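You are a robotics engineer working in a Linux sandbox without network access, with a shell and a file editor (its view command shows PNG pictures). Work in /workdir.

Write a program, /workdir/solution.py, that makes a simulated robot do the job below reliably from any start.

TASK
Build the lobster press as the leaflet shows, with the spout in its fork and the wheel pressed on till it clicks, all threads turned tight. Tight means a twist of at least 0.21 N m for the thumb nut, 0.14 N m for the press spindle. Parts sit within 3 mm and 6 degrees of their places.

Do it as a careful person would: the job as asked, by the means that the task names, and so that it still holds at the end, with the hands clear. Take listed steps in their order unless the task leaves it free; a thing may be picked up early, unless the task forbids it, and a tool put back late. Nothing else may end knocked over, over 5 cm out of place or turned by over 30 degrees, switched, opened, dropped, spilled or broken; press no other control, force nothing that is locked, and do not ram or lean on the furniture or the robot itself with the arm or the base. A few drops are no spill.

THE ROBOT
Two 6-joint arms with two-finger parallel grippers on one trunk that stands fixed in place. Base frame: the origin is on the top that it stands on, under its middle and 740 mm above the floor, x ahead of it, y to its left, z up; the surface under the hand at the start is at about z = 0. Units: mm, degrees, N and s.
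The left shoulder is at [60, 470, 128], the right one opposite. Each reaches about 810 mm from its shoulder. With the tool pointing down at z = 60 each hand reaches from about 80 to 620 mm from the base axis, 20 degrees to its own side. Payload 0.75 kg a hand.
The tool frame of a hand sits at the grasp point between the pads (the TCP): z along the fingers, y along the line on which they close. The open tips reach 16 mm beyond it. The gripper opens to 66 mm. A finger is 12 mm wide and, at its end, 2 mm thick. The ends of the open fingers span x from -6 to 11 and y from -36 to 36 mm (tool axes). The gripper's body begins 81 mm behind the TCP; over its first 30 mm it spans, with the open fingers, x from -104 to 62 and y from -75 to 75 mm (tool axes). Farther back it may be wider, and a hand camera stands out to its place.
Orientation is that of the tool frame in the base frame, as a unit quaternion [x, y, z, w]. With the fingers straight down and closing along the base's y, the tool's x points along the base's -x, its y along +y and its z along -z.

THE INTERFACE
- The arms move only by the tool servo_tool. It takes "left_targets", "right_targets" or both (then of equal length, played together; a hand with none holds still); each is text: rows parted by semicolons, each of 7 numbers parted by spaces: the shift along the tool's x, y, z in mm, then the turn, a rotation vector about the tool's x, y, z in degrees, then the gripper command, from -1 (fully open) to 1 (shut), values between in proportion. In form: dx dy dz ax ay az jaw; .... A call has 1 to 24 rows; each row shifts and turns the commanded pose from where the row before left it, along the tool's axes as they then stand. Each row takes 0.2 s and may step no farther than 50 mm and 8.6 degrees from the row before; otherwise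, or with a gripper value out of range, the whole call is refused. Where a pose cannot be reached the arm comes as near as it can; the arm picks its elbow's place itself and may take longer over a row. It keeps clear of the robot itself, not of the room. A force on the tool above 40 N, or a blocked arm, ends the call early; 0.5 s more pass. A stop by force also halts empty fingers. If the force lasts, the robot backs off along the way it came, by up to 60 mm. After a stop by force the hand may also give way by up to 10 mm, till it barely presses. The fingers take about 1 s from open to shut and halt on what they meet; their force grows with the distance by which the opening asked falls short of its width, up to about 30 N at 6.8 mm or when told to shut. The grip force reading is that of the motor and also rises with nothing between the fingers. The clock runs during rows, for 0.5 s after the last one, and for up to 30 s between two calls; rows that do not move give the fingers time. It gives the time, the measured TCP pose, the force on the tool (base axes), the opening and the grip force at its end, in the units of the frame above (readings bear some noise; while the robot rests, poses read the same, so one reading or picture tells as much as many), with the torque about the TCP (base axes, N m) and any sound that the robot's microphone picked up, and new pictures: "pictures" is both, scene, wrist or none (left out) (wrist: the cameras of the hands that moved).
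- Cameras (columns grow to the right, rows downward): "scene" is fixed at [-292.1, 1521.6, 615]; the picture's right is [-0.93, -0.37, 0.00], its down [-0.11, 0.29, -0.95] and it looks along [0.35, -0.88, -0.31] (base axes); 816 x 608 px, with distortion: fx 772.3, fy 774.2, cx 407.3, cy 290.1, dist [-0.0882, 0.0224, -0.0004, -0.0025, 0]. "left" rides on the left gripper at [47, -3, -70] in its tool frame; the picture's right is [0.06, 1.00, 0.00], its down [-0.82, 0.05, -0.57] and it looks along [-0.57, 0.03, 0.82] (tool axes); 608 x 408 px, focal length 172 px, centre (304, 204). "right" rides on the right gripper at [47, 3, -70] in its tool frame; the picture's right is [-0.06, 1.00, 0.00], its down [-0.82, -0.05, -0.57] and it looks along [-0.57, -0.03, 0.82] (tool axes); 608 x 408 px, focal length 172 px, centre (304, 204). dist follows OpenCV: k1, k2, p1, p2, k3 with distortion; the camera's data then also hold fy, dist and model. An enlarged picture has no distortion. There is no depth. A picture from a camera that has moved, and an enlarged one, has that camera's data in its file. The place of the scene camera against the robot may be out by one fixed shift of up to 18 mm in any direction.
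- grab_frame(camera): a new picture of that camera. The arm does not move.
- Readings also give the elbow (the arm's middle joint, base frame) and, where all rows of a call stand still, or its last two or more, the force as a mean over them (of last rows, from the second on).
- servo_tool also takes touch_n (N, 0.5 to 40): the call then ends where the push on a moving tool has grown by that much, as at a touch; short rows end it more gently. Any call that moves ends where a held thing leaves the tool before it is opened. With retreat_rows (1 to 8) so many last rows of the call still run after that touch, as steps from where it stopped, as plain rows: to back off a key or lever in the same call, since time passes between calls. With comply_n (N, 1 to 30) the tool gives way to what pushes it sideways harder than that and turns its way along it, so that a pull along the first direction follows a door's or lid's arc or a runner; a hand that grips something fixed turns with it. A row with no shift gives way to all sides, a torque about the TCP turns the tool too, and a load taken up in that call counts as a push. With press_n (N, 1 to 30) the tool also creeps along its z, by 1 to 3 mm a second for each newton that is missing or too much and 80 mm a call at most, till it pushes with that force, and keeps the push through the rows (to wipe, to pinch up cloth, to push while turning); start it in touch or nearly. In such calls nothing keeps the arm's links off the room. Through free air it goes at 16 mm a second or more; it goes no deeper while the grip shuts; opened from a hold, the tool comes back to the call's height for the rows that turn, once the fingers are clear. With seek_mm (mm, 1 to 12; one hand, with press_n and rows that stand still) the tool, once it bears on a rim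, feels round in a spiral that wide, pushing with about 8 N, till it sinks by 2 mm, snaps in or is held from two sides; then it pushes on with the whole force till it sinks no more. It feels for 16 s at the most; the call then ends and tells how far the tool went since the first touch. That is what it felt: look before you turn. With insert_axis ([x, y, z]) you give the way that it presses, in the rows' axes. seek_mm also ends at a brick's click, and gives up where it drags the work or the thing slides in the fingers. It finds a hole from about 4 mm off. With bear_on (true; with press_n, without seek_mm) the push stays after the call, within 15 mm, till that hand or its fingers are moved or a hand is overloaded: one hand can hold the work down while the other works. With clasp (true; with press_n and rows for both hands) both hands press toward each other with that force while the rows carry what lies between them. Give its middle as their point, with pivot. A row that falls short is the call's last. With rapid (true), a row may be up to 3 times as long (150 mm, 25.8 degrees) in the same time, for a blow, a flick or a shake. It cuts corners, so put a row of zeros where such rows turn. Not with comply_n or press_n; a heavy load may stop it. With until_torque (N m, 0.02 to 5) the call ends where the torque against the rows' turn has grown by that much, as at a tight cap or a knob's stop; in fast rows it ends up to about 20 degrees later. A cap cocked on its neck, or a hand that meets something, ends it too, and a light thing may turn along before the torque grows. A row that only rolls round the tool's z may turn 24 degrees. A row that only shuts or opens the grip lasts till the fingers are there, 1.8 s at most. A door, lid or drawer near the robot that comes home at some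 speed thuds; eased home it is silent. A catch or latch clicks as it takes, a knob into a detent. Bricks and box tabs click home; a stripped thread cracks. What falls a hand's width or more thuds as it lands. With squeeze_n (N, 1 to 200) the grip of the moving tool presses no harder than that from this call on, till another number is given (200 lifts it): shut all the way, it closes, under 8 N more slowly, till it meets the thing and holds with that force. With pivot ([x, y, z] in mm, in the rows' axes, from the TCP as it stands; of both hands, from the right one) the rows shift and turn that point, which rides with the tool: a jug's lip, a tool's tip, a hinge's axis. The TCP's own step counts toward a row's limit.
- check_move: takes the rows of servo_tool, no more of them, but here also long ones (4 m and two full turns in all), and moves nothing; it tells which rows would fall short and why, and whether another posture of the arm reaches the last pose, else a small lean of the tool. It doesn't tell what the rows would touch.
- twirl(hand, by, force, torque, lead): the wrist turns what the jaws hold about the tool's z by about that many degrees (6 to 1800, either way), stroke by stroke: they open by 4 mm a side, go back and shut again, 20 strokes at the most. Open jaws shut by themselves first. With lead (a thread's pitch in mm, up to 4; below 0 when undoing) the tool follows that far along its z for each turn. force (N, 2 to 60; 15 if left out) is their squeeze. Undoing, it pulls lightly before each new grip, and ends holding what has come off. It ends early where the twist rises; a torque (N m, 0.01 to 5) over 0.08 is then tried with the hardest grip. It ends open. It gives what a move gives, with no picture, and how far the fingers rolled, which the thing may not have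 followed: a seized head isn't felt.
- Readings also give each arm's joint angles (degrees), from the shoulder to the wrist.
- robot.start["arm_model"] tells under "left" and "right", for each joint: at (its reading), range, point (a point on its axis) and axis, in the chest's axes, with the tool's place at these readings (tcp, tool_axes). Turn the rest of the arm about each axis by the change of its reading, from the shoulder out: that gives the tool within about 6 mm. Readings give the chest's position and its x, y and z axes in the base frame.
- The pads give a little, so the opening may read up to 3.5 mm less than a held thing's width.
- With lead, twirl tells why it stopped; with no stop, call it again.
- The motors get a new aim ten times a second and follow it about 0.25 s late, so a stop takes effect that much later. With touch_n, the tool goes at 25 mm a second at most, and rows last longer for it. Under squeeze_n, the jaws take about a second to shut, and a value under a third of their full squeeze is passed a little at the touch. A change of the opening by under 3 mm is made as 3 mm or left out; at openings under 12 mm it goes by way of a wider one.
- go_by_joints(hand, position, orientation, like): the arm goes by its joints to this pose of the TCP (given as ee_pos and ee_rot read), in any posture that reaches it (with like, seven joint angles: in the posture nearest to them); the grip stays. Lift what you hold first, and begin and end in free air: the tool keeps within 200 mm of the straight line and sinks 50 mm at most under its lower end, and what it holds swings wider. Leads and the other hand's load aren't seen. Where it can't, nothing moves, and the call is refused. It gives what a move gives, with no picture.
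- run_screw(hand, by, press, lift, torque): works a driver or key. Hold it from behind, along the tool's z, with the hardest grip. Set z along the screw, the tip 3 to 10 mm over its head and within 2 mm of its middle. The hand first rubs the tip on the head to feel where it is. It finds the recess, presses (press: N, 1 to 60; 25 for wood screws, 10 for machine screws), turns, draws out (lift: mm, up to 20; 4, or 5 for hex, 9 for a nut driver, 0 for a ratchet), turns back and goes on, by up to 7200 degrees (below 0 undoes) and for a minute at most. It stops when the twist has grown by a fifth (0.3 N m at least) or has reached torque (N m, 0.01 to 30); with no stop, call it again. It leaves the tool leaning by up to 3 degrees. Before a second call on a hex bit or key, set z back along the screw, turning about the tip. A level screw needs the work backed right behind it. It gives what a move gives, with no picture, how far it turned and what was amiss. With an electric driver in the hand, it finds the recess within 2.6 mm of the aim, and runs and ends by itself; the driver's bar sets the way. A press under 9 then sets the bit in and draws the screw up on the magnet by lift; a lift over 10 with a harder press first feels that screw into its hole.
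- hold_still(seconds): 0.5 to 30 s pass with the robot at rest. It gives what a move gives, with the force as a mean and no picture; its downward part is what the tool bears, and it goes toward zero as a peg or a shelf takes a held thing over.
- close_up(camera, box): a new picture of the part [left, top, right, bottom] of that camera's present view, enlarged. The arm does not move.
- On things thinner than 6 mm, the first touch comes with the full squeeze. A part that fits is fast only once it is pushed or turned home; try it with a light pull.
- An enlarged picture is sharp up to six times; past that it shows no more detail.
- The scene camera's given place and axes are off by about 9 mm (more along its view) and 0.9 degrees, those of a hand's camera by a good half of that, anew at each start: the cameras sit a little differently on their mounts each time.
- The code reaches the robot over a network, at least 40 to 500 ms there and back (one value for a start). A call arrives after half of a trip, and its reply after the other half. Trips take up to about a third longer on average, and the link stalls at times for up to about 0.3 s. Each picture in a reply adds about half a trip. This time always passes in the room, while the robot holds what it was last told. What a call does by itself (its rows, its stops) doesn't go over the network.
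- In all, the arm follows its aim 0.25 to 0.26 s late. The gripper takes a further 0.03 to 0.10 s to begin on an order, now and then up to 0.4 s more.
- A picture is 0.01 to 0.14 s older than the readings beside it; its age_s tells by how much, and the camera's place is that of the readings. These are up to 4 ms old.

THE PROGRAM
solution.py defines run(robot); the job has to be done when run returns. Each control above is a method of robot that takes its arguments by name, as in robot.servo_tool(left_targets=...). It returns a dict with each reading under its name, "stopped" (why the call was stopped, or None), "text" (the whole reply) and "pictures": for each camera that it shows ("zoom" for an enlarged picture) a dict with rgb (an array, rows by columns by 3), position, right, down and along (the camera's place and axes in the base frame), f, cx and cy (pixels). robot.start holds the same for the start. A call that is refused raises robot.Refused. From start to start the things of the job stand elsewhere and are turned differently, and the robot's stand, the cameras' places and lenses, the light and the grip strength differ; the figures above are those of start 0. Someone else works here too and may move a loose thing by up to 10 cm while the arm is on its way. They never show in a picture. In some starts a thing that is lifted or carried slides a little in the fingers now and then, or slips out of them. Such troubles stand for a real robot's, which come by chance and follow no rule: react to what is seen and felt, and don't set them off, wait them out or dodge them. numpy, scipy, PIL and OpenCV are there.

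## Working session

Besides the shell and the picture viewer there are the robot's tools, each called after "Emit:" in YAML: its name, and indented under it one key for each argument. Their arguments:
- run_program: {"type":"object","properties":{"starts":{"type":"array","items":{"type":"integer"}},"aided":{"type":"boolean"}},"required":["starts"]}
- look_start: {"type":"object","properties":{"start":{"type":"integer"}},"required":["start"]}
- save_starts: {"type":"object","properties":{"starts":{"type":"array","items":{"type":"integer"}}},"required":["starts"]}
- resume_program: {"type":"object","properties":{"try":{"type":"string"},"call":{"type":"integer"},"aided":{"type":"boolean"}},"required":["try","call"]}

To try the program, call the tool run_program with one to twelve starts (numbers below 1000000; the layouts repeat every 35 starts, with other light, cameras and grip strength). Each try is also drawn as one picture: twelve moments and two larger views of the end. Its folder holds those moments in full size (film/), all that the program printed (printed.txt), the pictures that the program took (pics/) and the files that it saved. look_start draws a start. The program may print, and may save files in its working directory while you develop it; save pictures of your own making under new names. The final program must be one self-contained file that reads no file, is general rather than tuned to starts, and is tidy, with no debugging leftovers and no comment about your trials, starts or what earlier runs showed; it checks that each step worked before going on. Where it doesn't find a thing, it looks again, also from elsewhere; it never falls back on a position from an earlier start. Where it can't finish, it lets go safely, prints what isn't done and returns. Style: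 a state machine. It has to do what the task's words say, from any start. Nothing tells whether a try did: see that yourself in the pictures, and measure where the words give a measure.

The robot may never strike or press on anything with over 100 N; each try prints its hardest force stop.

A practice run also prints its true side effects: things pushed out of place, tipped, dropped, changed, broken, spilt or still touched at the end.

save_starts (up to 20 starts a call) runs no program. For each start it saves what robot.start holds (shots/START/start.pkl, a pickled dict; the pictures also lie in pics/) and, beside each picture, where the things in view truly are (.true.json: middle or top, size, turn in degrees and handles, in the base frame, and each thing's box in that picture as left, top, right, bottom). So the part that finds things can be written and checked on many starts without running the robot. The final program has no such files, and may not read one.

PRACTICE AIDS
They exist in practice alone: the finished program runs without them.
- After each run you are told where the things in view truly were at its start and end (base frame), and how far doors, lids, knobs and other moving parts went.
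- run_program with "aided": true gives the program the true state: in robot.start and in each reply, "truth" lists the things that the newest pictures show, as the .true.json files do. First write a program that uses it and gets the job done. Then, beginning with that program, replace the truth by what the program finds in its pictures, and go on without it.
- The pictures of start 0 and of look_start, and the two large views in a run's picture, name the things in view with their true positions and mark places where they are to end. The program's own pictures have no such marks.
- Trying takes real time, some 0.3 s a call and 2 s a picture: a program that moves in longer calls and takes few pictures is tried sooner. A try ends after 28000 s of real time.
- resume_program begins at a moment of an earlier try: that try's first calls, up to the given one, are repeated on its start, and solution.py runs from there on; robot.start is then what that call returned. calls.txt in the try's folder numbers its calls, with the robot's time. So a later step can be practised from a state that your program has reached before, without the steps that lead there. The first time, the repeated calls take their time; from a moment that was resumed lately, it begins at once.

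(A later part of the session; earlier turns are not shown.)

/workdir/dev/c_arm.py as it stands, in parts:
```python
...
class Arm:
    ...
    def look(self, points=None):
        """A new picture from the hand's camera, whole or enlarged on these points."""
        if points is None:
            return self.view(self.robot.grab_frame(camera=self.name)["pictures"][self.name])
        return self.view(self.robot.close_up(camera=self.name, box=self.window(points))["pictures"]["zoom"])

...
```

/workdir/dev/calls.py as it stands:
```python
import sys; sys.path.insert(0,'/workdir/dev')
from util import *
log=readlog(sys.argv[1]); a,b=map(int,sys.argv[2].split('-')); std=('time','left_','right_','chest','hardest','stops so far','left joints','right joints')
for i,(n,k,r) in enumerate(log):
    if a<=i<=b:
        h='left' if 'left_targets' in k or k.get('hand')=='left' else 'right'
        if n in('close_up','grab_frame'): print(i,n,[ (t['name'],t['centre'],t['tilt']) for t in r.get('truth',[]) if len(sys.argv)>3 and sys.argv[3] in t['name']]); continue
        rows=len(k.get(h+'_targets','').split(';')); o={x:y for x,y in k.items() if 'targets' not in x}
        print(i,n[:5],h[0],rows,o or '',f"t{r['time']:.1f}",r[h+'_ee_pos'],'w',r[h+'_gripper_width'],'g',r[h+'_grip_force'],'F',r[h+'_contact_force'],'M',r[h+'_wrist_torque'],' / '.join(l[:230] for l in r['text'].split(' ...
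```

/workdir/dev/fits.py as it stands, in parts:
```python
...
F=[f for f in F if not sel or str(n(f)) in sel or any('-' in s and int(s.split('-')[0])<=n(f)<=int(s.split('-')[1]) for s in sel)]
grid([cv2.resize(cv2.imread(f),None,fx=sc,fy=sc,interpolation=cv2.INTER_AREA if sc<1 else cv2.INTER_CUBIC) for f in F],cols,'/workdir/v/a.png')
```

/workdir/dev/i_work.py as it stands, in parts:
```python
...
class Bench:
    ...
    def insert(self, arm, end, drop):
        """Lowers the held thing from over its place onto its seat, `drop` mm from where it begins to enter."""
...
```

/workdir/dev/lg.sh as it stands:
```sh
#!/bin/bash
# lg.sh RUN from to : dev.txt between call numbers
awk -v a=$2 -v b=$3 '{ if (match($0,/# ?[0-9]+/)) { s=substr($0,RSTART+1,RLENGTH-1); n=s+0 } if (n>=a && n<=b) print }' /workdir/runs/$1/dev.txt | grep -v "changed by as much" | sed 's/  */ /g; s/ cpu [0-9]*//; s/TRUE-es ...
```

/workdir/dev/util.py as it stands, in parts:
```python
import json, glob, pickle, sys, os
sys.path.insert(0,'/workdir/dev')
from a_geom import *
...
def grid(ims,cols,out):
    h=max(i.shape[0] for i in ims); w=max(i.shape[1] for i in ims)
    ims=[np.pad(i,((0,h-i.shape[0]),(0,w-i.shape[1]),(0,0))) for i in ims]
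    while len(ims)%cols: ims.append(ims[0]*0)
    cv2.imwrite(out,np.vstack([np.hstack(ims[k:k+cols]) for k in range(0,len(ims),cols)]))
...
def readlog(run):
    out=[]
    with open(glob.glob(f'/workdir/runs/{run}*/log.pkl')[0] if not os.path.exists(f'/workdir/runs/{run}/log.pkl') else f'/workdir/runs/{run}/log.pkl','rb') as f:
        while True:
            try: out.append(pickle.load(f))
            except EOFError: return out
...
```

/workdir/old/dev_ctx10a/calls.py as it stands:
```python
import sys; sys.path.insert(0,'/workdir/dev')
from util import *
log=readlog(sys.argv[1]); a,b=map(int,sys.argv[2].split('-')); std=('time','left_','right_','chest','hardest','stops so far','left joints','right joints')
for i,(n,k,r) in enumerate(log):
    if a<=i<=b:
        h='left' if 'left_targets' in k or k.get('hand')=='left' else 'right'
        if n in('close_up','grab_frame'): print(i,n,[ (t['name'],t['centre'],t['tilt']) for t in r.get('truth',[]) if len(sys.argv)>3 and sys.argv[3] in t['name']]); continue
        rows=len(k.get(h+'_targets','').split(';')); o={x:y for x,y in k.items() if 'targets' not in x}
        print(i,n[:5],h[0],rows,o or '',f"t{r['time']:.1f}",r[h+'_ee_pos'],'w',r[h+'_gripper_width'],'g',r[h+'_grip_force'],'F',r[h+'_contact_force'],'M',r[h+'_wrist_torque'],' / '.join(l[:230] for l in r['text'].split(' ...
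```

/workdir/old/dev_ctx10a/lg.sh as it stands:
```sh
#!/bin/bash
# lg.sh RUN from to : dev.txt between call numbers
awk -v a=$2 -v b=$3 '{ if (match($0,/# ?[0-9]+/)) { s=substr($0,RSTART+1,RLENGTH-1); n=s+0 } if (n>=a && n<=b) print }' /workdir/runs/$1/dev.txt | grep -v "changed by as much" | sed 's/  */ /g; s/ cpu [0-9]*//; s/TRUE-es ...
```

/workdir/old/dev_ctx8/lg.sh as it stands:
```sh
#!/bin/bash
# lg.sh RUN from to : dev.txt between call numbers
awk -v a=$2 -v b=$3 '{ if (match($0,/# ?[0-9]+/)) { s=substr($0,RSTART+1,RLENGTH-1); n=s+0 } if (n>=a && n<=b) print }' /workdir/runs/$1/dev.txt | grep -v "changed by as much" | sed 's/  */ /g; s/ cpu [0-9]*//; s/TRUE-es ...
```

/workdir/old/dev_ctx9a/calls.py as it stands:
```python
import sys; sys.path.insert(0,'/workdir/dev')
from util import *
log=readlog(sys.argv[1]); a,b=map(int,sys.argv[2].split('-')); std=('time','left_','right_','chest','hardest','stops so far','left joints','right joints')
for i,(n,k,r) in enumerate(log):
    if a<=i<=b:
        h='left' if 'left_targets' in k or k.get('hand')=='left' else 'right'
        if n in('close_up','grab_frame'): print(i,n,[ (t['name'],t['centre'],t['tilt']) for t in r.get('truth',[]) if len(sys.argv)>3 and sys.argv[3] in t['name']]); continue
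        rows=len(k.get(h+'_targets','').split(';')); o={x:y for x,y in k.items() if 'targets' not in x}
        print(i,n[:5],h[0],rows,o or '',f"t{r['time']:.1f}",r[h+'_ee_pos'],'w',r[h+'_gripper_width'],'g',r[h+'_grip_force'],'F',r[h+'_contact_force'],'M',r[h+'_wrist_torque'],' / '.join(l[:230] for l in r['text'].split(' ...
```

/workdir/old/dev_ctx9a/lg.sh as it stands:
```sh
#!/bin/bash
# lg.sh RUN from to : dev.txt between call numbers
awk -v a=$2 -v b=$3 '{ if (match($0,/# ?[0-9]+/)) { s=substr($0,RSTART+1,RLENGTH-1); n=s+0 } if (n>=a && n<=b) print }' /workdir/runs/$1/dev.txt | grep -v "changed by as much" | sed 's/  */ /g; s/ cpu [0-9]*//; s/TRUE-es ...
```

```bash
cd /workdir; cat dev/g_find.py; dev/lg.sh 039_start23 0 60 150 | grep -i "spindle\|survey"; dev/lg.sh 039_start23 636 760 130 | grep -v "hunt spindle 0.[012]" | tail -22 | head -12
```

```text
from f_calib import *


# ------------------------------------------------------------------ finding things

SURE, CLEAR, FAINT = 0.45, 0.33, 0.22
LAID_OUT = {SPINDLE: (0, 92)}
FALLEN = {POT: (0, 13, 90), BASKET: (0, 13, 90), PLUNGER: (0, 13, 125), COLUMN: (0, 90), YOKE: (0,), NUT: (0, 90),
          SPINDLE: (0, 92), WHEEL: (0, 19)}


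def screens(things):
    return [(thing.kind.model, thing.T) for thing in things]


def grade(views, kind, T, others):
    """How well the pictures bear out a thing at this pose, by its edges and its colour: from 0 to 1."""
    clear, colours, whole = [], [], 1
    for view in views:
        _, _, pixels, normals = view.outline(kind.model, T, screens(others))
        own = ~view.explained[pixels[:, 1].astype(int), pixels[:, 0].astype(int)]
        pixels, normals = pixels[own], normals[own]
        if len(pixels) > 3:
            strength = view.contrast(pixels, normals, 7)
            edge, beside = strength[:, 6:9].max(1), strength[:, [0, 1, 2, 3, 4, 10, 11, 12, 13, 14]].mean(1)
            clear.append(np.maximum(edge - 0.8 * beside - 0.01, 0) / (edge + 0.03))
            inside = view.sample(view.tone, (pixels - 2.5 * normals)[None])[0]
            colours.append(inside[:, 0] - inside[:, 2])
            whole = max(whole, len(view.outline(kind.model, T, whole=True)[0]))
    if not clear:
        return 0.0
    clear, colours = np.concatenate(clear), np.concatenate(colours)
    fitting = np.mean((colours > kind.warmth[0]) & (colours < kind.warmth[1]))
    return float(clear.sum() / max(len(clear), 0.6 * whole) * min(fitting / 0.7, 1))


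def candidates(view, kind, rests, region, step):
    """Scores and poses at which the picture's edges suggest the thing, the best two for each tile and rest."""
    low, high = region[:, :2].min(0), region[:, :2].max(0)
    counts = np.ceil((high - low) / max(140.0, 1.5 * kind.size)).astype(int)
    size = (high - low) / counts
    shifts = lattice(size.max() / 2, step)
    shifts = shifts[(np.abs(shifts[:, :2]) < size / 2 + step).all(1)]
    found = []
    for index in np.ndindex(*counts):
        centre = np.r_[low + size * (np.array(index) + 0.5), 0]
        seen = shifts[view.inside(view.pixels(centre + shifts + UP * (rests[-1][2, 3] + 10)), -kind.size / 4)]
        for T in rests if len(seen) else ():
            T = shifted(T, centre)
            scores = sweep(view, kind.model, T, seen, step, 80)
            for _ in range(2):
                found.append((scores.max(), shifted(T, seen[scores.argmax()]), view))
                scores = np.where(np.linalg.norm(seen - seen[scores.argmax()], axis=1) < 20, -1, scores)
    return found


def handle_first(view, T, span):
    """A pot's pose, turned about its axis by up to `span` degrees to where its brass handle shows, if it does."""
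    top = np.array(box((-3.5, 0, 3.5), (52, 57, 62, 67), (58,)), float)
    beside = np.array(box((-13, 13), (55, 61, 67), (54,)), float)

    def merit(U):
        points = apply(U, top)
        hidden = [model.hides(apply(inverse(S), points), apply(inverse(S), view.eye)) for model, S in view.screens]
        if np.mean(view.inside(view.pixels(points)) & ~np.any(hidden, axis=0)) < 0.5:
            return -1.0
        shine = min(brass(view, points), 0.9) - 0.4 * np.clip(brass(view, apply(U, beside)), 0, 0.9)
        return 0.5 * shine + sweep(view, POT_ENDS, U, np.zeros((1, 3)), 2)[0]

    marks = {yaw: merit(T @ upright((0, 0, 0), yaw)) for yaw in range(-span, span + 1, 2)}
    yaw = max(marks, key=marks.get)
    return T @ upright((0, 0, 0), yaw) if marks[yaw] > max(0.25, marks[0] + 0.03) else T


def best_first(graded):
    return sorted(graded, key=lambda option: -option[0])


def hunt(views, kind, rests, region, others, prior):
    """Grades and things of this kind, the best first, that rest in one of these ways within a region."""
    def free(T):
        thing = Thing(kind, T)
        return all(other.distance(thing.core) > -4.5 and other.distance(thing.skin).min() > -9 for other in others)

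    step = np.clip(kind.size / 16, 4, 10)
    tried, graded = [], []
    for _, T, view in sorted((c for v in views for c in candidates(v, kind, rests, region, step)), key=lambda c: -c[0]):
        if any(np.linalg.norm(gap(T, U) * [1, 1, 1, *[kind.size] * 3]) < 3 * step for U in tried) or not free(T):
            continue
        tried.append(T)
        spreads = np.geomspace(np.clip(step * view.f / view.local(T[:3, 3])[2], 3, 10), 2, 4)
        near = refine([view], kind.model, T, prior, screens(others), spreads).T
        if kind is POT:
            T = near = handle_first(view, near, 180)
        near = refine(views, kind.model, near, prior, screens(others), (5, 3, 2, 1.5), expected=T).T
        if free(near):
            graded.append((grade(views, kind, near, others), Thing(kind, near)))
        if len(tried) >= (6 if any(mark > SURE for mark, _ in graded) else 20):
            break
    return best_first(graded)


def explain(views, things):
    """Takes the edges of known things out of the search for others."""
    for view in views:
        view.explained |= view.covered(screens(things))


class Lookout:
    """Finds the things on the counter with the hands' cameras."""

    SPOTS = np.array(box((130, 320, 510, 650), range(-450, 510, 190), (0,)), float)
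    SIDES = {"left": (310, TRAY, (POT, WHEEL, PLUNGER, BASKET)),
             "right": (-200, DRAINER, (COLUMN, COLUMN, YOKE, NUT, NUT, SPINDLE))}

    def __init__(self, room):
        self.room = room

    def nearest_arm(self, point):
        return min(self.room.arms, key=lambda arm: np.linalg.norm(point - arm.linkage.shoulder))

    def overview(self, arm, yaw):
        """Pictures of an arm's side of the counter, and of the leaflet behind it."""
        def watch(point, area, distance, lean):
            return self.room.watch(arm, point, area, distance, yaw - heading(point - arm.linkage.shoulder), lean)

        y = self.SIDES[arm.name][0]
        points = np.array([(270, y, 10), (410, y, 10), (550, y, 10)], float)
        views = [view for p, lean in zip(points, (0, 5, 25)) for view in watch(p, around(p, 90, 190), 350, lean)]
        return views, watch(np.array([580, 0.4 * y + 30, 70]), None, 400, 40)

    def survey(self, yaw):
        """Finds the leaflet, the trays and the parts; parts that do not show well stay on the list of the missing."""
        room, flat = self.room, belief(20, 0.1, 8, 0.5)
        pictures = {arm: self.overview(arm, yaw) for arm in room.arms[::-1]}
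        facing_us = [upright((0, 0, 0), a) for a in range(-120, -59, 3)]
        found = hunt([view for _, far in pictures.values() for view in far], LEAFLET, facing_us,
                     around((620, 50, 0), 80, 220), [], flat)
        if not found or found[0][0] < CLEAR:
            raise Trouble("the leaflet does not show")
        room.things = room.but(UNSEEN) + [found[0][1]]
        sides = [(*self.SIDES[arm.name], views) for arm, (views, _) in pictures.items()]
        wanted = [[Thing(kind, pose((360, y, 0))) for kind in kinds] for y, _, kinds, _ in sides]
        room.missing = sum(wanted, [])
        for y, tray, _, views in sides:
            explain(views, room.things)
            for mark, thing in hunt(views, tray, tray.rests([0]), around((360, y, 0), 90, 90), [], flat)[:1]:
                room.things += [thing] if mark > CLEAR else []
                explain(views, room.things[-1:])
        return [(thing, views) for things, (*_, views) in zip(wanted, sides) for thing in things]

    def pick_out(self, thing, views):
        """Looks for a part in the pictures of the survey, and closer where these leave doubt."""
        kind = thing.kind
        prior = belief(10, 1, 10, 2) if kind in STANDING else belief(10, 6, 10, 4)
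        region = around(thing.T[:3, 3] + [70, 0, 0], 260, 200)
        found = self.hunt_in(views, kind, region, LAID_OUT.get(kind, [0]), [TRAY_FLOOR], prior)
        if found and found[0][0] > SURE:
            self.accept(thing, found[0][1].T)
        else:
            self.follow_up(thing, found, [])
        if thing in self.room.things:
            explain(views, [thing])

    def accept(self, thing, T):
        thing.T = T
        self.room.stand(thing)
        self.room.missing.remove(thing)
        self.room.things.append(thing)

    def hunt_in(self, views, kind, region, tilts, heights, prior):
        rests = [[lifted(T, z) for z in heights for T in kind.rests([tilt])] for tilt in tilts]
        return best_first(sum((hunt(views, kind, alike, region, self.room.things, prior) for alike in rests), []))

    def hunt_near(self, views, kind, point, reach, heights):
        return self.hunt_in(views, kind, around(point, reach, reach), FALLEN[kind], heights, belief(8, 5, 8, 4))

    def pinpoint(self, thing, point, heights):
        """Looks closely from two sides for a missing thing near a point; tells whether it is there."""
        arm, area = self.nearest_arm(point), around(point, thing.kind.size + 35, thing.kind.size + 35)
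        views = [view for yaw in (-40, 40) for view in self.room.watch(arm, point, area, 240, yaw, 15)]
        for mark, found in self.hunt_near(views, thing.kind, point, 40, heights)[:1]:
            if mark > CLEAR:
                self.accept(thing, found.T)
        return thing in self.room.things

    def follow_up(self, thing, found, rejected):
        """Looks closely at the two best new leads; tells whether the thing is at one of them."""
        looks = 0
        for mark, lead in found:
            if mark > FAINT and looks < 2 and all(np.linalg.norm(lead.middle - other) > 30 for other in rejected):
                if self.pinpoint(thing, lead.middle, [max(lead.bounds[0][2], 0)]):
                    return True
                rejected.append(lead.middle)
                looks += 1
        return False

    def find(self, thing, base):
        """Searches the counter for a missing thing, from where it last was outward, and again from another side."""
        last = thing.middle * [1, 1, 0]
        for yaw in (0, 55):
            rejected = []
            for spot in [last, *sorted(self.SPOTS, key=lambda spot: np.linalg.norm(spot - last))]:
                views = self.room.watch(self.nearest_arm(spot), spot, around(spot, 130, 130), 330, yaw)
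                explain(views, self.room.things)
                heights = [TRAY_FLOOR, PLATE_TOP] if base.distance(spot) < 120 else [TRAY_FLOOR]
                if self.follow_up(thing, self.hunt_near(views, thing.kind, spot, 130, heights), rejected):
                    return
        raise Trouble(f"the {thing.kind.name} is nowhere to be seen")
SURVEY pot #32 t 74
 #50 hunt spindle 0.25 [ 281. -295. 43.] t6 | 0.17 [ 300. -269. 44.] t3 T [ 5.8 1. -24.5] tilt 90/6
 #50 hunt spindle 0.45 [ 525. -100. 17.] t94 | 0.38 [524. -39. 19.] t92 T [-238.4 -194. 1.8] tilt 90/94
TAKE spindle #685 t 1458
 ! recheck the spindle is not where it was
!! TROUBLE #687 take: the spindle is not where it was
RECOVER spindle #687 t 1466
CHOOSE spindle #687 t 1466
FIND spindle #687 t 1466
 #690 hunt spindle 0.42 [ 332. -201. 22.] t90 | 0.42 [ 358. -218. 22.] t90 T [ 2.1 -1.1 -2.6] tilt 90/90
 #694 hunt spindle 0.48 [ 335. -201. 19.] t91 | 0.38 [ 333. -203. 19.] t90 T [-0.6 -1. -0.2] tilt 90/91
CHOOSE spindle #694 t 1483
 route 0.3 right open 46.5 direct lean 41->50
TAKE spindle #694 t 1483
 #696 recheck share 0.84/130 grade 0.67 T [-1.8 -1.7 -1.2] tilt 90/90
```

```bash
cd /workdir; ls runs/039_start23/pics | head -40 | tr '\n' ' '; python3 - <<'EOF'
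import sys,glob; sys.path.insert(0,'/workdir/dev')
from util import *
F=sorted(glob.glob('/workdir/runs/039_start23/pics/*.png'))
log=readlog('039_start23')
idx=[i for i,(n,k,r) in enumerate(log) if n in('close_up','grab_frame')]
print([(i,log[i][1].get('camera')) for i in idx[:30]])
F=[f for f in F if not os.path.basename(f).startswith('000')]
sel=[F[idx.index(i)] for i in idx if 32<=i<=41 and log[i][1]['camera']=='right'][:3]
ims=[cv2.imread(f) for f in sel]+[cv2.imread(glob.glob('/workdir/runs/039_start23/fit/516*')[0])]
grid([cv2.resize(i,(760,510)) for i in ims],2,'/workdir/v/a.png')
EOF
sed -n 1,241p dev/d_parts.py | sed -n '1,62p;150,241p'
```

```text
000_left.json 000_left.png 000_right.json 000_right.png 000_scene.json 000_scene.png 002_left.json 002_left.png 004_right.json 004_right.png 008_zoom.json 008_zoom.png 011_zoom.json 011_zoom.png 014_zoom.json 014_zoom.png 016_zoom.json 016_zoom.png 019_zoom.json 019_zoom.png 023_zoom.json 023_zoom.png 027_zoom.json 027_zoom.png 030_zoom.json 030_zoom.png 033_zoom.json 033_zoom.png 035_zoom.json 035_zoom.png 038_zoom.json 038_zoom.png 042_zoom.json 042_zoom.png 046_zoom.json 046_zoom.png 048_zoom.json 048_zoom.png 051_zoom.json 051_zoom.png [(2, 'left'), (4, 'right'), (7, 'left'), (9, 'left'), (11, 'left'), (13, 'left'), (15, 'left'), (18, 'left'), (21, 'right'), (23, 'right'), (25, 'right'), (27, 'right'), (29, 'right'), (32, 'right'), (35, 'right'), (37, 'right'), (39, 'right'), (41, 'right'), (44, 'left'), (46, 'left'), (48, 'left'), (50, 'left'), (52, 'left'), (59, 'left'), (62, 'left'), (64, 'left'), (77, 'left'), (86, 'left'), (88, 'left'), (96, 'left')]
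from c_arm import *


# ------------------------------------------------------------------ the parts

SHARP = True
PLATE_TOP, ROD_SPAN, ROD_TOP = 22.0, 85.0, 184.0
TRAY_FLOOR = 4.0
BRASS, STEEL = (0.35, 9), (-0.42, 0.3)


class Solid:
    """Something to keep clear of: a box with three half sizes, or with two, a rectangle swept round a circle."""

    def __init__(self, centre, half, R=None, circle=0.0):
        self.frame, self.half, self.circle = pose(centre, R), np.array(half, float), circle
        self.back = inverse(self.frame)

    def distance(self, points):
        p = apply(self.back, points)
        if len(self.half) == 2:
            p = np.stack([np.hypot(p[..., 0], p[..., 1]) - self.circle, p[..., 2]], -1)
        out = np.abs(p) - self.half
        return np.linalg.norm(np.maximum(out, 0), axis=-1) + np.minimum(out.max(-1), 0)

    def skin(self):
        axes = [np.linspace(-h, h, int(h / 10) + 2) for h in self.half]
        if len(axes) == 3:
            return apply(self.frame, box(*axes))
        radius = self.circle + self.half[0]
        ring = [radius * level(a) for a in np.linspace(0, 360, 4 * int(radius / 16 + 2), endpoint=False)]
        return apply(self.frame, [p + z * UP for p in ring for z in axes[1]])


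def drum(radius, low, high, x=0.0, y=0.0):
    return Solid((x, y, (low + high) / 2), (radius, (high - low) / 2))


def tube(inner, outer, low, high, x=0.0, y=0.0):
    return Solid((x, y, (low + high) / 2), ((outer - inner) / 2, (high - low) / 2), circle=(outer + inner) / 2)


def cuboid(x, y, z):
    ranges = np.array([x, y, z], float)
    return Solid(ranges.mean(1), np.abs(ranges[:, 1] - ranges[:, 0]) / 2)


class Kind:
    """A kind of thing: its look, the room it takes (its main body first), its colour's range from blue to red,
    the turn in degrees after which it looks the same (0 if it is round) and its weight in N."""

    def __init__(self, name, shapes, solids, warmth=(-9, 9), period=0, weight=0.0):
        self.name, self.solids, self.warmth, self.period, self.weight = name, solids, warmth, period, weight
        self.skin = np.vstack([s.skin() for s in solids])
        self.corners = np.array(box(*zip(self.skin.min(0), self.skin.max(0))))
        self.middle = self.corners.mean(0)
        self.size = np.linalg.norm(self.skin - self.middle, axis=1).max()
        self.model = Model(*shapes, ball=(self.middle, self.size + 5))

    def rests(self, tilts):
        """Poses at all headings in which the thing lies on the origin, tipped over by these angles."""
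        poses = []
    corners = np.array([(125, 135, 13), (-125, 135, 13), (-125, -135, 13), (125, -135, 13)])
    sides = list(zip(corners, np.roll(corners, -1, 0)))
    rim = Wire([(a + 0.06 * (b - a), b + 0.06 * (a - b), unit(np.cross(b - a, UP)), 25) for a, b in sides])
    walls = [Solid((a + b) / 2 * (0.985, 0.985, 0.55), np.abs(b - a) / 2 + (2.5, 2.5, 7)) for a, b in sides]
    sheets = [Block(around((a + b) / 2 * (0.983, 0.984, 0.48), *(np.abs(b - a) / 2 + (1.8, 1.8, 6.2))), step=999)
              for a, b in sides]
    return Kind(name, [rim, *sheets, *shapes], [cuboid((-124, 124), (-134, 134), (0, TRAY_FLOOR)), *walls, *solids],
                period=period)


def drainer_kind():
    rests = [((x - 4, x + 4), (-17, 27), (TRAY_FLOOR, 14)) for x in (-50, 50)]
    socket = Lathe([(12.5, TRAY_FLOOR), (12.5, 34, SHARP), (5.5, 34, SHARP), (5.5, 20)], pose((75, 90, 0)))
    pegs = [drum(4, 0, 34, x, 90) for x in (-75, 0)]
    return tray_kind("drainer", 360, [socket, *(Block(box(*r), keep=lambda a: abs(a[1]) > 0.5) for r in rests)],
                     [*(cuboid(*r) for r in rests), tube(6, 12.5, 0, 34, 75, 90), *pegs])


def leaflet_kind():
    board = [(x, y + dy, z) for x in (-210, 210) for y, z in ((-95, 2), (36, 265)) for dy in (0, 1)]
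    foot = Block(box((-210, 210), (-90, 96), (0, 2)), keep=lambda a: False)
    slab = Solid((0, -12, 124), (210, 20, 147), about((1, 0, 0), -26.5))
    return Kind("leaflet", [Block(board, step=10), foot], [slab, cuboid((-210, 210), (-10, 96), (0, 130))], period=360)


TRAY, DRAINER, LEAFLET = tray_kind("tray", 180), drainer_kind(), leaflet_kind()
BASE, POT, BASKET, PLUNGER, COLUMN = base_kind(), pot_kind(), basket_kind(), plunger_kind(), column_kind()
YOKE, NUT, SPINDLE, WHEEL = yoke_kind(), nut_kind(), spindle_kind(), wheel_kind()
POT_ENDS = Model(*POT.model.shapes[1:])
STACKED = (POT, BASKET, PLUNGER)
STANDING = (*STACKED, COLUMN, NUT)


class Group:
    """Several things seen as one model in a given frame."""

    def __init__(self, things, frame):
        self.members = [(thing.kind.model, inverse(frame) @ thing.T) for thing in things]

    def all_edges(self, eye):
        parts = []
        for model, T in self.members:
            points, sight, outward = model.all_edges(apply(inverse(T), eye))
            parts.append((apply(T, points), sight @ T[:3, :3].T, outward @ T[:3, :3].T))
        return tuple(np.vstack(column) for column in zip(*parts))

    def hides(self, points, eye):
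        hidden = np.zeros(len(points), bool)
        for model, T in self.members:
            hidden[~hidden] = model.hides(apply(inverse(T), points[~hidden]), apply(inverse(T), eye))
        return hidden


class Thing:
    """A thing in the room, at its pose."""

    def __init__(self, kind, T):
        self.kind, self.T = kind, T

    @property
    def middle(self):
        return apply(self.T, self.kind.middle)

    @property
    def skin(self):
        return apply(self.T, self.kind.skin)

    @property
    def surroundings(self):
        return self.middle + (self.skin - self.middle) * (1.15 + 8 / self.kind.size)

    @property
    def bounds(self):
        corners = apply(self.T, self.kind.corners)
        return corners.min(0), corners.max(0)

    @property
    def tilt(self):
        return angle(self.T[:3, 2], UP)

    @property
    def core(self):
        return apply(self.T, self.kind.solids[0].frame[:3, 3])

    def tipped(self, direction, degrees):
        """Its pose when tipped about a level axis, with its lowest point as high as now."""
        T = pivoted(self.T, self.middle, about(level(direction), degrees))
        return lifted(T, self.skin[:, 2].min() - apply(T, self.kind.skin)[:, 2].min())

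    def distance(self, points):
        local = apply(inverse(self.T), points)
        return np.min([solid.distance(local) for solid in self.kind.solids], axis=0)
```

View /workdir/v/a.png

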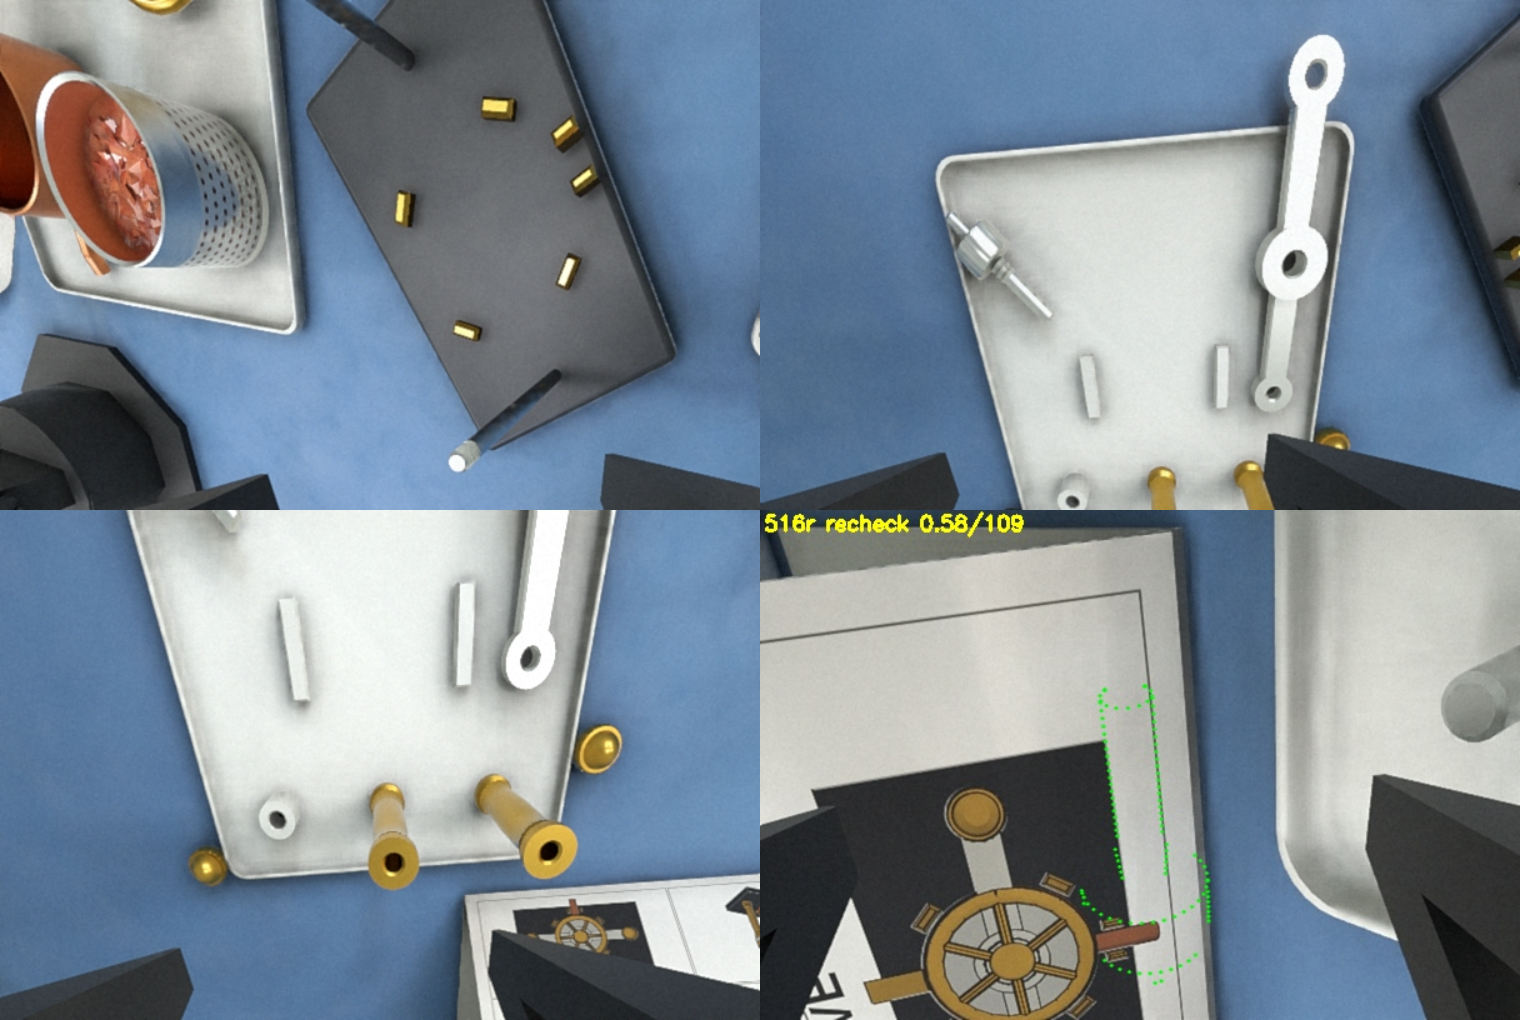

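```bash
cd /workdir
dev/lg.sh 039_start33 240 275 150 | head -24; python3 dev/calls.py 039_start33 248-261 yoke | cut -c1-230; dev/lg.sh 039_start14 520 535 150 | head; python3 dev/calls.py 039_start14 523-529 spindle | cut -c1-170
```

```text
 #245 in hand w 38.7 share 0.85/171 moved [-0.3 -0.4 -0.4 -0.2 -0.8 -1.6] T [-2.1 -2.9 -1.1] tilt 1/0
CARRY yoke #245 t 461
 #247 in hand w 38.7 share 0.88/171 moved [-0.0 0.0 0.1 -0.1 -0.0 0.0] T [-0.3 -0.8 0.7] tilt 1/1
 #250 register share 0.80/218 [-0.2 0.1 -0.3]
 #260 lower left 27.1 [0.2 0.4 27.1 2.1 -0.8 0.2] F [0.8 4.6 5.6] w 37.8
 # 261 STOP stopped in row 3 (right hand): it sank and bears again, or is held from two sides; the commanded pose is now t
!! TROUBLE #261 carry: the yoke has slid off its place
RECOVER yoke #261 t 495
 #268 follow_press share 0.90/472 T [-1.2 -0.8 0. ] tilt 0/0
CARRY yoke #268 t 509
 #271 in hand w 37.8 share 0.89/160 moved [0.9 -0.0 2.2 -1.5 2.3 -5.1] T [-1.2 -1.8 0.1] tilt 4/4
 #275 register share 0.83/190 [-0.1 0.3 -0.3]
248 servo r 2  t468.2 [264.5, 32.1, 213.6] w 37.8 g 33.0 F [0.6, 3.4, -6.1] M [0.07, -0.09, 0.01] 
249 servo r 1  t469.4 [259.5, 32.5, 216.1] w 37.8 g 32.7 F [2.0, 6.3, -3.9] M [0.11, -0.03, 0.01] 
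250 close_up [('yoke', [256.0, 38.0, 209.0], 1)]
251 servo r 2  t471.6 [247.7, 61.4, 214.7] w 37.8 g 32.5 F [-1.6, -6.6, -7.5] M [0.09, 0.05, 0.04] 
252 servo r 1  t472.8 [253.0, 61.1, 211.1] w 37.8 g 32.6 F [-0.1, -1.9, -3.7] M [-0.17, 0.02, 0.0] 
253 servo r 1  t474.0 [251.4, 61.0, 207.3] w 37.8 g 33.0 F [-0.1, 1.1, -1.9] M [0.03, -0.02, -0.02] 
254 servo r 1  t475.2 [250.7, 60.5, 208.8] w 37.8 g 32.7 F [-2.1, -6.8, -6.9] M [0.08, -0.06, -0.01] 
255 servo r 1  t476.5 [250.2, 63.3, 210.1] w 37.8 g 32.8 F [-0.9, -2.3, -4.6] M [-0.08, -0.01, 0.01] 
256 servo r 1  t477.7 [250.2, 61.3, 209.6] w 37.8 g 33.1 F [-1.7, -4.8, -7.5] M [0.09, -0.03, 0.02] 
257 servo r 2 {'touch_n': 9.0} t479.1 [250.2, 61.6, 202.4] w 37.8 g 33.2 F [1.1, 4.1, 3.3] M [-0.09, -0.1, -0.12] stopped in row 2 (right hand): the force on the tool changed by as much as was asked; the commanded pose now lies on
258 servo r 1 {'touch_n': 9.0} t481.0 [250.2, 62.1, 202.1] w 37.8 g 33.0 F [0.4, 1.7, 0.3] M [0.12, -0.08, 0.02] stopped in row 1 (right hand): the force on the tool changed by as much as was asked; the commanded pose now lies on 
259 servo r 1 {'touch_n': 11.700000000000001} t482.5 [250.2, 61.3, 202.4] w 37.8 g 32.5 F [-2.1, -3.2, 7.6] M [-0.28, 0.25, 0.0] 
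260 servo r 1  t483.6 [250.7, 62.4, 202.1] w 37.8 g 32.5 F [0.8, 4.6, 5.6] M [-0.24, 0.16, 0.02] 
261 servo r 3 {'press_n': 8, 'seek_mm': 6, 'insert_axis': [0.36102852858374174, -0.00997673372314739, 0.9325014028583957]} t494.7 [247.5, 70.0, 174.9] w 37.8 g 33.4 F [0.5, -0.6, 0.6] M [-0.03, -0.03, -0.02] the right tool went si
 #521 recheck share 0.75/163 grade 0.63 T [-4.4 -2.5 0.6] tilt 90/90
 #523 recheck share 0.76/159 grade 0.62 T [-4.1 -2.4 0.3] tilt 90/90
!! TROUBLE #529 take: the fingers met something on their way to the spindle
RECOVER spindle #529 t 956
CHOOSE spindle #531 t 960
FIND spindle #531 t 960
 #533 hunt spindle 0.28 [ 485. -357. 44.] t2 | 0.26 [ 506. -327. 44.] t2 T [ 15.8 15.7 -29.3] tilt 90/2
 #533 hunt spindle 0.66 [ 505. -339. 16.] t93 | 0.42 [ 506. -341. 18.] t94 T [-3.5 -2.1 -1.2] tilt 90/93
523 close_up [('press spindle', [501.0, -341.0, 15.0], 90)]
524 servo r 1  t948.9 [461.3, -404.1, 63.4] w 47.2 g 0.1 F [-3.1, 0.3, 0.4] M [-0.1, 0.03, -0.06] 
525 servo r 2  t949.9 [476.7, -377.4, 40.8] w 47.2 g 0.1 F [-1.9, 0.4, 0.9] M [0.05, 0.0, 0.13] 
526 servo r 1  t950.7 [475.7, -378.0, 40.7] w 47.2 g 0.1 F [3.4, -0.3, -1.9] M [-0.05, -0.02, -0.08] 
527 servo r 4 {'touch_n': 10.0} t953.1 [489.5, -362.3, 25.0] w 47.2 g 0.1 F [1.0, 0.6, 4.0] M [-0.6, 0.47, -0.14] stopped in row 4 (right hand): the force on the tool cha
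528 servo r 1 {'touch_n': 10.0} t954.5 [491.1, -363.3, 25.8] w 47.2 g 0.1 F [1.7, 1.2, 2.9] M [-0.56, 0.45, -0.13] stopped in row 1 (right hand): the force on the tool ch
529 servo r 1 {'touch_n': 13.0} t955.9 [491.5, -363.4, 25.7] w 47.2 g 0.0 F [2.2, 1.4, 4.0] M [-0.67, 0.44, -0.09] stopped in row 1 (right hand): the force on the tool ch
```

```bash
cd /workdir; dev/lg.sh 039_start7 100 150 150 | grep "lower\|seated\|centred\|TROUBLE\|in hand"; dev/lg.sh 039_start30 105 160 150 | grep "lower\|seated\|centred\|TROUBLE\|in hand"; dev/lg.sh 039_start24 228 290 150 | grep "lower\|seated\|centred\|TROUBLE\|in hand\|hunt"; grep -h "seated" runs/039_start*/dev.txt | grep -c True
```

```text
 #100 in hand w 2.7 share 0.75/113 moved [-0.1 -0.4 0.4 0.1 0.0 0.0] T [-1. -1.5 2.7] tilt 1/0
 #112 lower left -2.9 [2.3 -2.5 -2.9 -1.5 -0.9 -0.2] F [ 0. -0.6 5.8] w 2.3
 #113 in hand w 2.3 share 0.72/92 moved [2.1 -1.4 0.6 0.7 1.6 -0.1] T [0.3 0.3 3.2] tilt 0/1
 #117 centred [-0.1 -0.3 -1.6]
 #121 seated False share 0.94/120 grade 0.69 [-0.1 2.3 -2.0 -0.1 0.1 -0.1] T [-1.3 1.9 0. ] tilt 0/0
 #123 seated False share 0.98/134 grade 0.69 [0.9 1.5 -0.9 -0.5 0.0 -0.3] T [-1.3 1.9 0. ] tilt 0/0
!! TROUBLE #123 check: the basket does not show on its seat
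 #138 in hand w 3.0 share 0.79/117 moved [0.1 -0.0 -1.4 0.4 -0.5 0.0] T [-2.9 -0.7 2.1] tilt 0/1
 #141 in hand w 3.0 share 0.77/115 moved [0.2 0.8 0.9 -0.7 0.1 -0.0] T [-1.8 -0.5 2.4] tilt 2/1
 #150 lower left -3.1 [-0.5 -0.0 -3.1 -0.3 0.1 -0.2] F [0. 0.2 0.5] w 3.0
 #116 lower left -3.4 [0.7 -1.5 -3.4 -0.5 -0.2 -0.1] F [-0.5 -0.1 1.3] w 2.7
 #117 in hand w 2.7 share 0.78/86 moved [0.6 -0.4 0.4 0.2 0.3 -0.0] T [7.7 1.8 4.1] tilt 0/0
 #124 centred [-1.2 1.5 -2. ]
 #128 seated False share 1.00/115 grade 0.72 [-1.7 3.3 -2.9 0.4 -0.3 0.1] T [5.1 3.4 0. ] tilt 0/0
 #130 seated False share 0.97/128 grade 0.72 [-1.6 2.7 -2.5 -0.2 -0.4 0.0] T [5.1 3.4 0. ] tilt 0/0
!! TROUBLE #130 check: the basket does not show on its seat
 #148 in hand w 3.0 share 0.70/110 moved [0.9 -0.1 0.3 0.1 -0.0 0.0] T [5.6 1. 3.5] tilt 1/1
 #150 in hand w 3.0 share 0.69/110 moved [-0.0 -0.7 -0.3 0.4 -0.0 0.0] T [ 5.7 -0.2 2.1] tilt 1/1
 #235 lower left 27.6 [0.3 0.3 27.6 1.5 -0.6 -0.3] F [-1.7 -1.4 0.1] w 37.8
 #239 lower left 0.5 [0.3 -0.1 0.5 1.0 -0.5 -0.3] F [1.7 4.5 5.3] w 37.8
 #240 in hand w 37.8 share 0.87/151 moved [0.7 -0.1 -0.4 -1.4 0.9 -5.5] T [-5. 1.5 0.2] tilt 0/1
 #244 seated False share 0.23/270 grade 0.71 [-2.3 5.5 0.3 -0.3 0.1 0.9] T [-7.7 9.7 0. ] tilt 0/0
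 #246 seated False share 0.42/297 grade 0.71 [-3.5 8.0 1.3 0.5 0.4 0.1] T [-7.7 9.7 0. ] tilt 0/0
!! TROUBLE #246 check: the yoke does not show on its seat
 #253 hunt yoke 0.74 [239. 75. 168.] t3 | 0.33 [239. 75. 168.] t1 T [-3.1 1.2 -0.2] tilt 0/3
 #268 in hand w 37.8 share 0.87/209 moved [-0.5 -0.1 0.5 -0.0 -0.4 -0.1] T [-0.3 0.5 -1. ] tilt 1/1
 #270 in hand w 37.8 share 0.89/208 moved [0.0 -0.2 -0.0 0.4 0.0 -0.1] T [-0.4 0.1 -0.7] tilt 0/0
 #283 lower left 1.1 [-1.4 0.8 1.1 -0.4 -0.1 -0.0] F [-1.9 2.2 -3.6] w 37.8
 #284 in hand w 37.8 share 0.87/197 moved [-0.1 0.0 0.1 -0.1 -0.2 -0.1] T [-1.5 0.9 -1. ] tilt 0/0
 #288 seated True share 0.88/221 grade 0.72 [-1.8 0.7 1.3 -0.3 -0.2 0.4] T [-3.7 1.7 0. ] tilt 0/0
60
```

```bash
cd /workdir; cat dev/t_find.py | cut -c1-260; cat dev/state.py | cut -c1-220 | head -30; sed -n '/^def spindle_kind/,/^def wheel_kind/p' dev/d_parts.py; sed -n '/^def nut_kind/,/^def spindle_kind/p' dev/d_parts.py; grep -n "def outline" -A22 dev/a_geom.py; sed -n 62,72p dev/d_parts.py
```

```text
import sys,time; sys.path.insert(0,'/workdir/dev')
from state import *
def survey_of(run):
    j=load_state(run); log=readlog(run); arms={a.name:a for a in j.room.arms}
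    V=[]
    for p in pics(log):
        if p['tag'] in ('survey','pick_out') and p['cam'] in arms:
            v=arms[p['cam']].view(p); v.tag=p['tag']; v.call=p['call']; V.append(v)
    return j,V
def redo(r):
    import g_find
    j,V=survey_of(r); s=int(r.split('start')[1]); room=j.room; room.things=[room.things[0],UNSEEN,j.bench.base]; room.missing=[]; L=j.lookout; out=[]; t0=time.time()
    def overview(arm,yaw):
        vs=[v for v in V if v.tag=='survey' and v.arm is arm]; return vs[:3],vs[3:4]
    L.overview=overview; L.follow_up=lambda th,found,rej:(out.__setitem__(-1,out[-1]+' ?'),L.accept(th,found[0][1].T))
    hi=L.hunt_in
    def hunt_in(views,kind,*a):
        f=hi(views,kind,*a); C=[np.array(t['centre']) for t in truth(s) if NAME.get(t['name']) is kind]; ok=[min(np.linalg.norm(th.middle-c) for c in C)<13 for g,th in f]
        g=max([g for (g,_),o in zip(f,ok) if o],default=0); b=max([g for (g,_),o in zip(f,ok) if not o],default=0)
        out.append(f"{kind.name[:3]} {g*100:.0f}/{b*100:.0f}"+(' BAD' if b>=g else '')+(str([(th.middle.round(),round(th.tilt)) for (g,th),o in zip(f,ok) if g==b][0]).replace('array','') if b>.31 else '')); return f
    L.hunt_in=hunt_in
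    for th,views in L.survey(0): L.pick_out(th,views)
    print(s,f'{time.time()-t0:.0f}s',len(room.things),' | '.join(out),flush=True)
if __name__=='__main__' and sys.argv[1]=='redo': redo(sys.argv[2])
elif __name__=='__main__':
    ims=[]
    for r in sys.argv[2:]:
        j,V=survey_of(r)
        for v in [v for v in V if v.tag=='survey' and v.arm.name==sys.argv[1]][:3]: ims.append(label(draw(v,screens(j.room.things[1:]),0.85),f'{r} {v.call}'))
    grid(ims,3,'/workdir/v/a.png')
import sys,glob,os; sys.path.insert(0,'/workdir/dev')
from util import *
from k_job import *
exec(open('/workdir/dev/truthroom.py').read())
class Rb: pass
def load_state(run,t=None):
    fs=sorted(glob.glob(f'/workdir/runs/{run}/state_*.pkl'),key=lambda f:float(f.split('_')[-1][:-4])); g=globals()
    f=fs[-1] if t is None else min(fs,key=lambda f:abs(float(f.split('_')[-1][:-4])-t))
    class U(pickle.Unpickler):
        def persistent_load(s,p): return Rb() if p=='robot' else g[p.split(':')[-1]]
    return U(open(f,'rb')).load()
def runs(n): return sorted((os.path.basename(d) for d in glob.glob(f'/workdir/runs/{n}_start*')),key=lambda r:int(r.split('start')[1]))
if __name__=='__main__':
  for r in runs(sys.argv[1]):
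    s=int(r.split('start')[1]); j=load_state(r); out=[]; worst=0
    for th in j.room.things[1:]:
        t=min((t for t in truth(s) if NAME.get(t['name']) is th.kind),key=lambda t:np.linalg.norm(th.middle-t['centre']),default=None)
        if t is None: out.append('no truth for '+th.kind.name); continue
        e=t['centre']-th.middle; y=wrap((heading(th.T[:3,0])-t['yaw'])*360/th.kind.period)*th.kind.period/360 if th.kind.period>60 else wrap(heading(th.T[:3,0])-t['yaw']) if th.kind is POT else 0
        if np.linalg.norm(e[:2])>11 or abs(e[2])>4.5 and th.kind is not LEAFLET or abs(th.tilt-t['tilt'])>4 or abs(y)>4: out.append(f"{th.kind.name} {e.round()} tilt {t['tilt']}/{th.tilt:.0f} yaw {y:.0f}")
    print(s,len(j.room.things),'MISSING '+str([t.kind.name for t in j.room.missing]) if j.room.missing else '',' | '.join(out))
def spindle_kind():
    shaft = [(0, 0), (3.8, 0), (5, 1.2, SHARP), (5, 34.4), (5.9, 36), (5, 46), (5, 47)]
    collar = [(14.8, 47, SHARP), (14.8, 63), (14.1, 64, SHARP)]
    peg = [(3.9, 64, SHARP), (3.9, 78.5, SHARP), (2.4, 80, SHARP), (0, 80)]
    solids = [drum(15, 47, 64), drum(5, 0, 47), drum(4, 64, 80)]
    return Kind("spindle", [Lathe(shaft + collar + peg, step=2.5)], solids, STEEL, weight=1.5)


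def wheel_kind():
def nut_kind():
    body = Lathe([(0, 0), (13.7, 0, SHARP), (13.7, 15), (13.2, 15), (13.2, 16, SHARP), (11.15, 16, SHARP), (0, 16)],
                 step=2.5)
    return Kind("nut", [body, Dome(11.15, 11.3, 16)], [drum(14, 0, 16), drum(10, 16, 27.5)], BRASS, weight=1.0)


def spindle_kind():
323:    def outline(self, model, T, others=(), whole=False):
324-        """The model's visible edge points: index, place, pixel and normal; `whole` ignores the frame and fingers."""
325-        eye = apply(inverse(T), self.eye)
326-        points, sight, outward = model.all_edges(eye)
327-        world = apply(T, points)
328-        pixels = self.pixels(world)
329-        index = np.flatnonzero((whole | self.inside(pixels, 3)) & (self.local(world)[:, 2] > 10))
330-        lifted = points[index] + 0.25 * outward[index]
331-        shown = ~model.hides(lifted, eye)
332-        index, lifted = index[shown], apply(T, lifted[shown])
333-        for other, where in () if whole else (*others, *self.screens):
334-            if other is not model or where is not T:
335-                back = inverse(where)
336-                shown = ~other.hides(apply(back, lifted), apply(back, self.eye))
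337-                index, lifted = index[shown], lifted[shown]
338-        sight = sight[index] * np.where((sight[index] * outward[index]).sum(1) < 0, -1, 1)[:, None]
339-        normals = unit((sight @ T[:3, :3].T @ self.camera[:3, :3])[:, :2])
340-        return index, world[index], pixels[index], normals
341-
342-    def covered(self, things, shrink=4):
343-        """A mask of the pixels at which these posed models are in the way."""
344-        u, v = np.meshgrid(*(np.arange(0.5 * shrink, n, shrink) - 0.5 for n in self.size))
345-        far = self.eye + 1500 * self.rays(np.c_[u.ravel(), v.ravel()])
        poses = []
        for tilt in tilts:
            R = about((0, 1, 0), tilt)
            T = pose(-R @ self.middle * [1, 1, 0] - UP * (self.skin @ R[2]).min(), R)
            span = 360 if tilt % 180 else self.period
            count = int(np.radians(span) * self.size / 8) + 1
            poses += [upright((0, 0, 0), span * k / count) @ T for k in range(count)]
        return poses


def gable(frame, length, thickness, shoulder, height, ridge):
```

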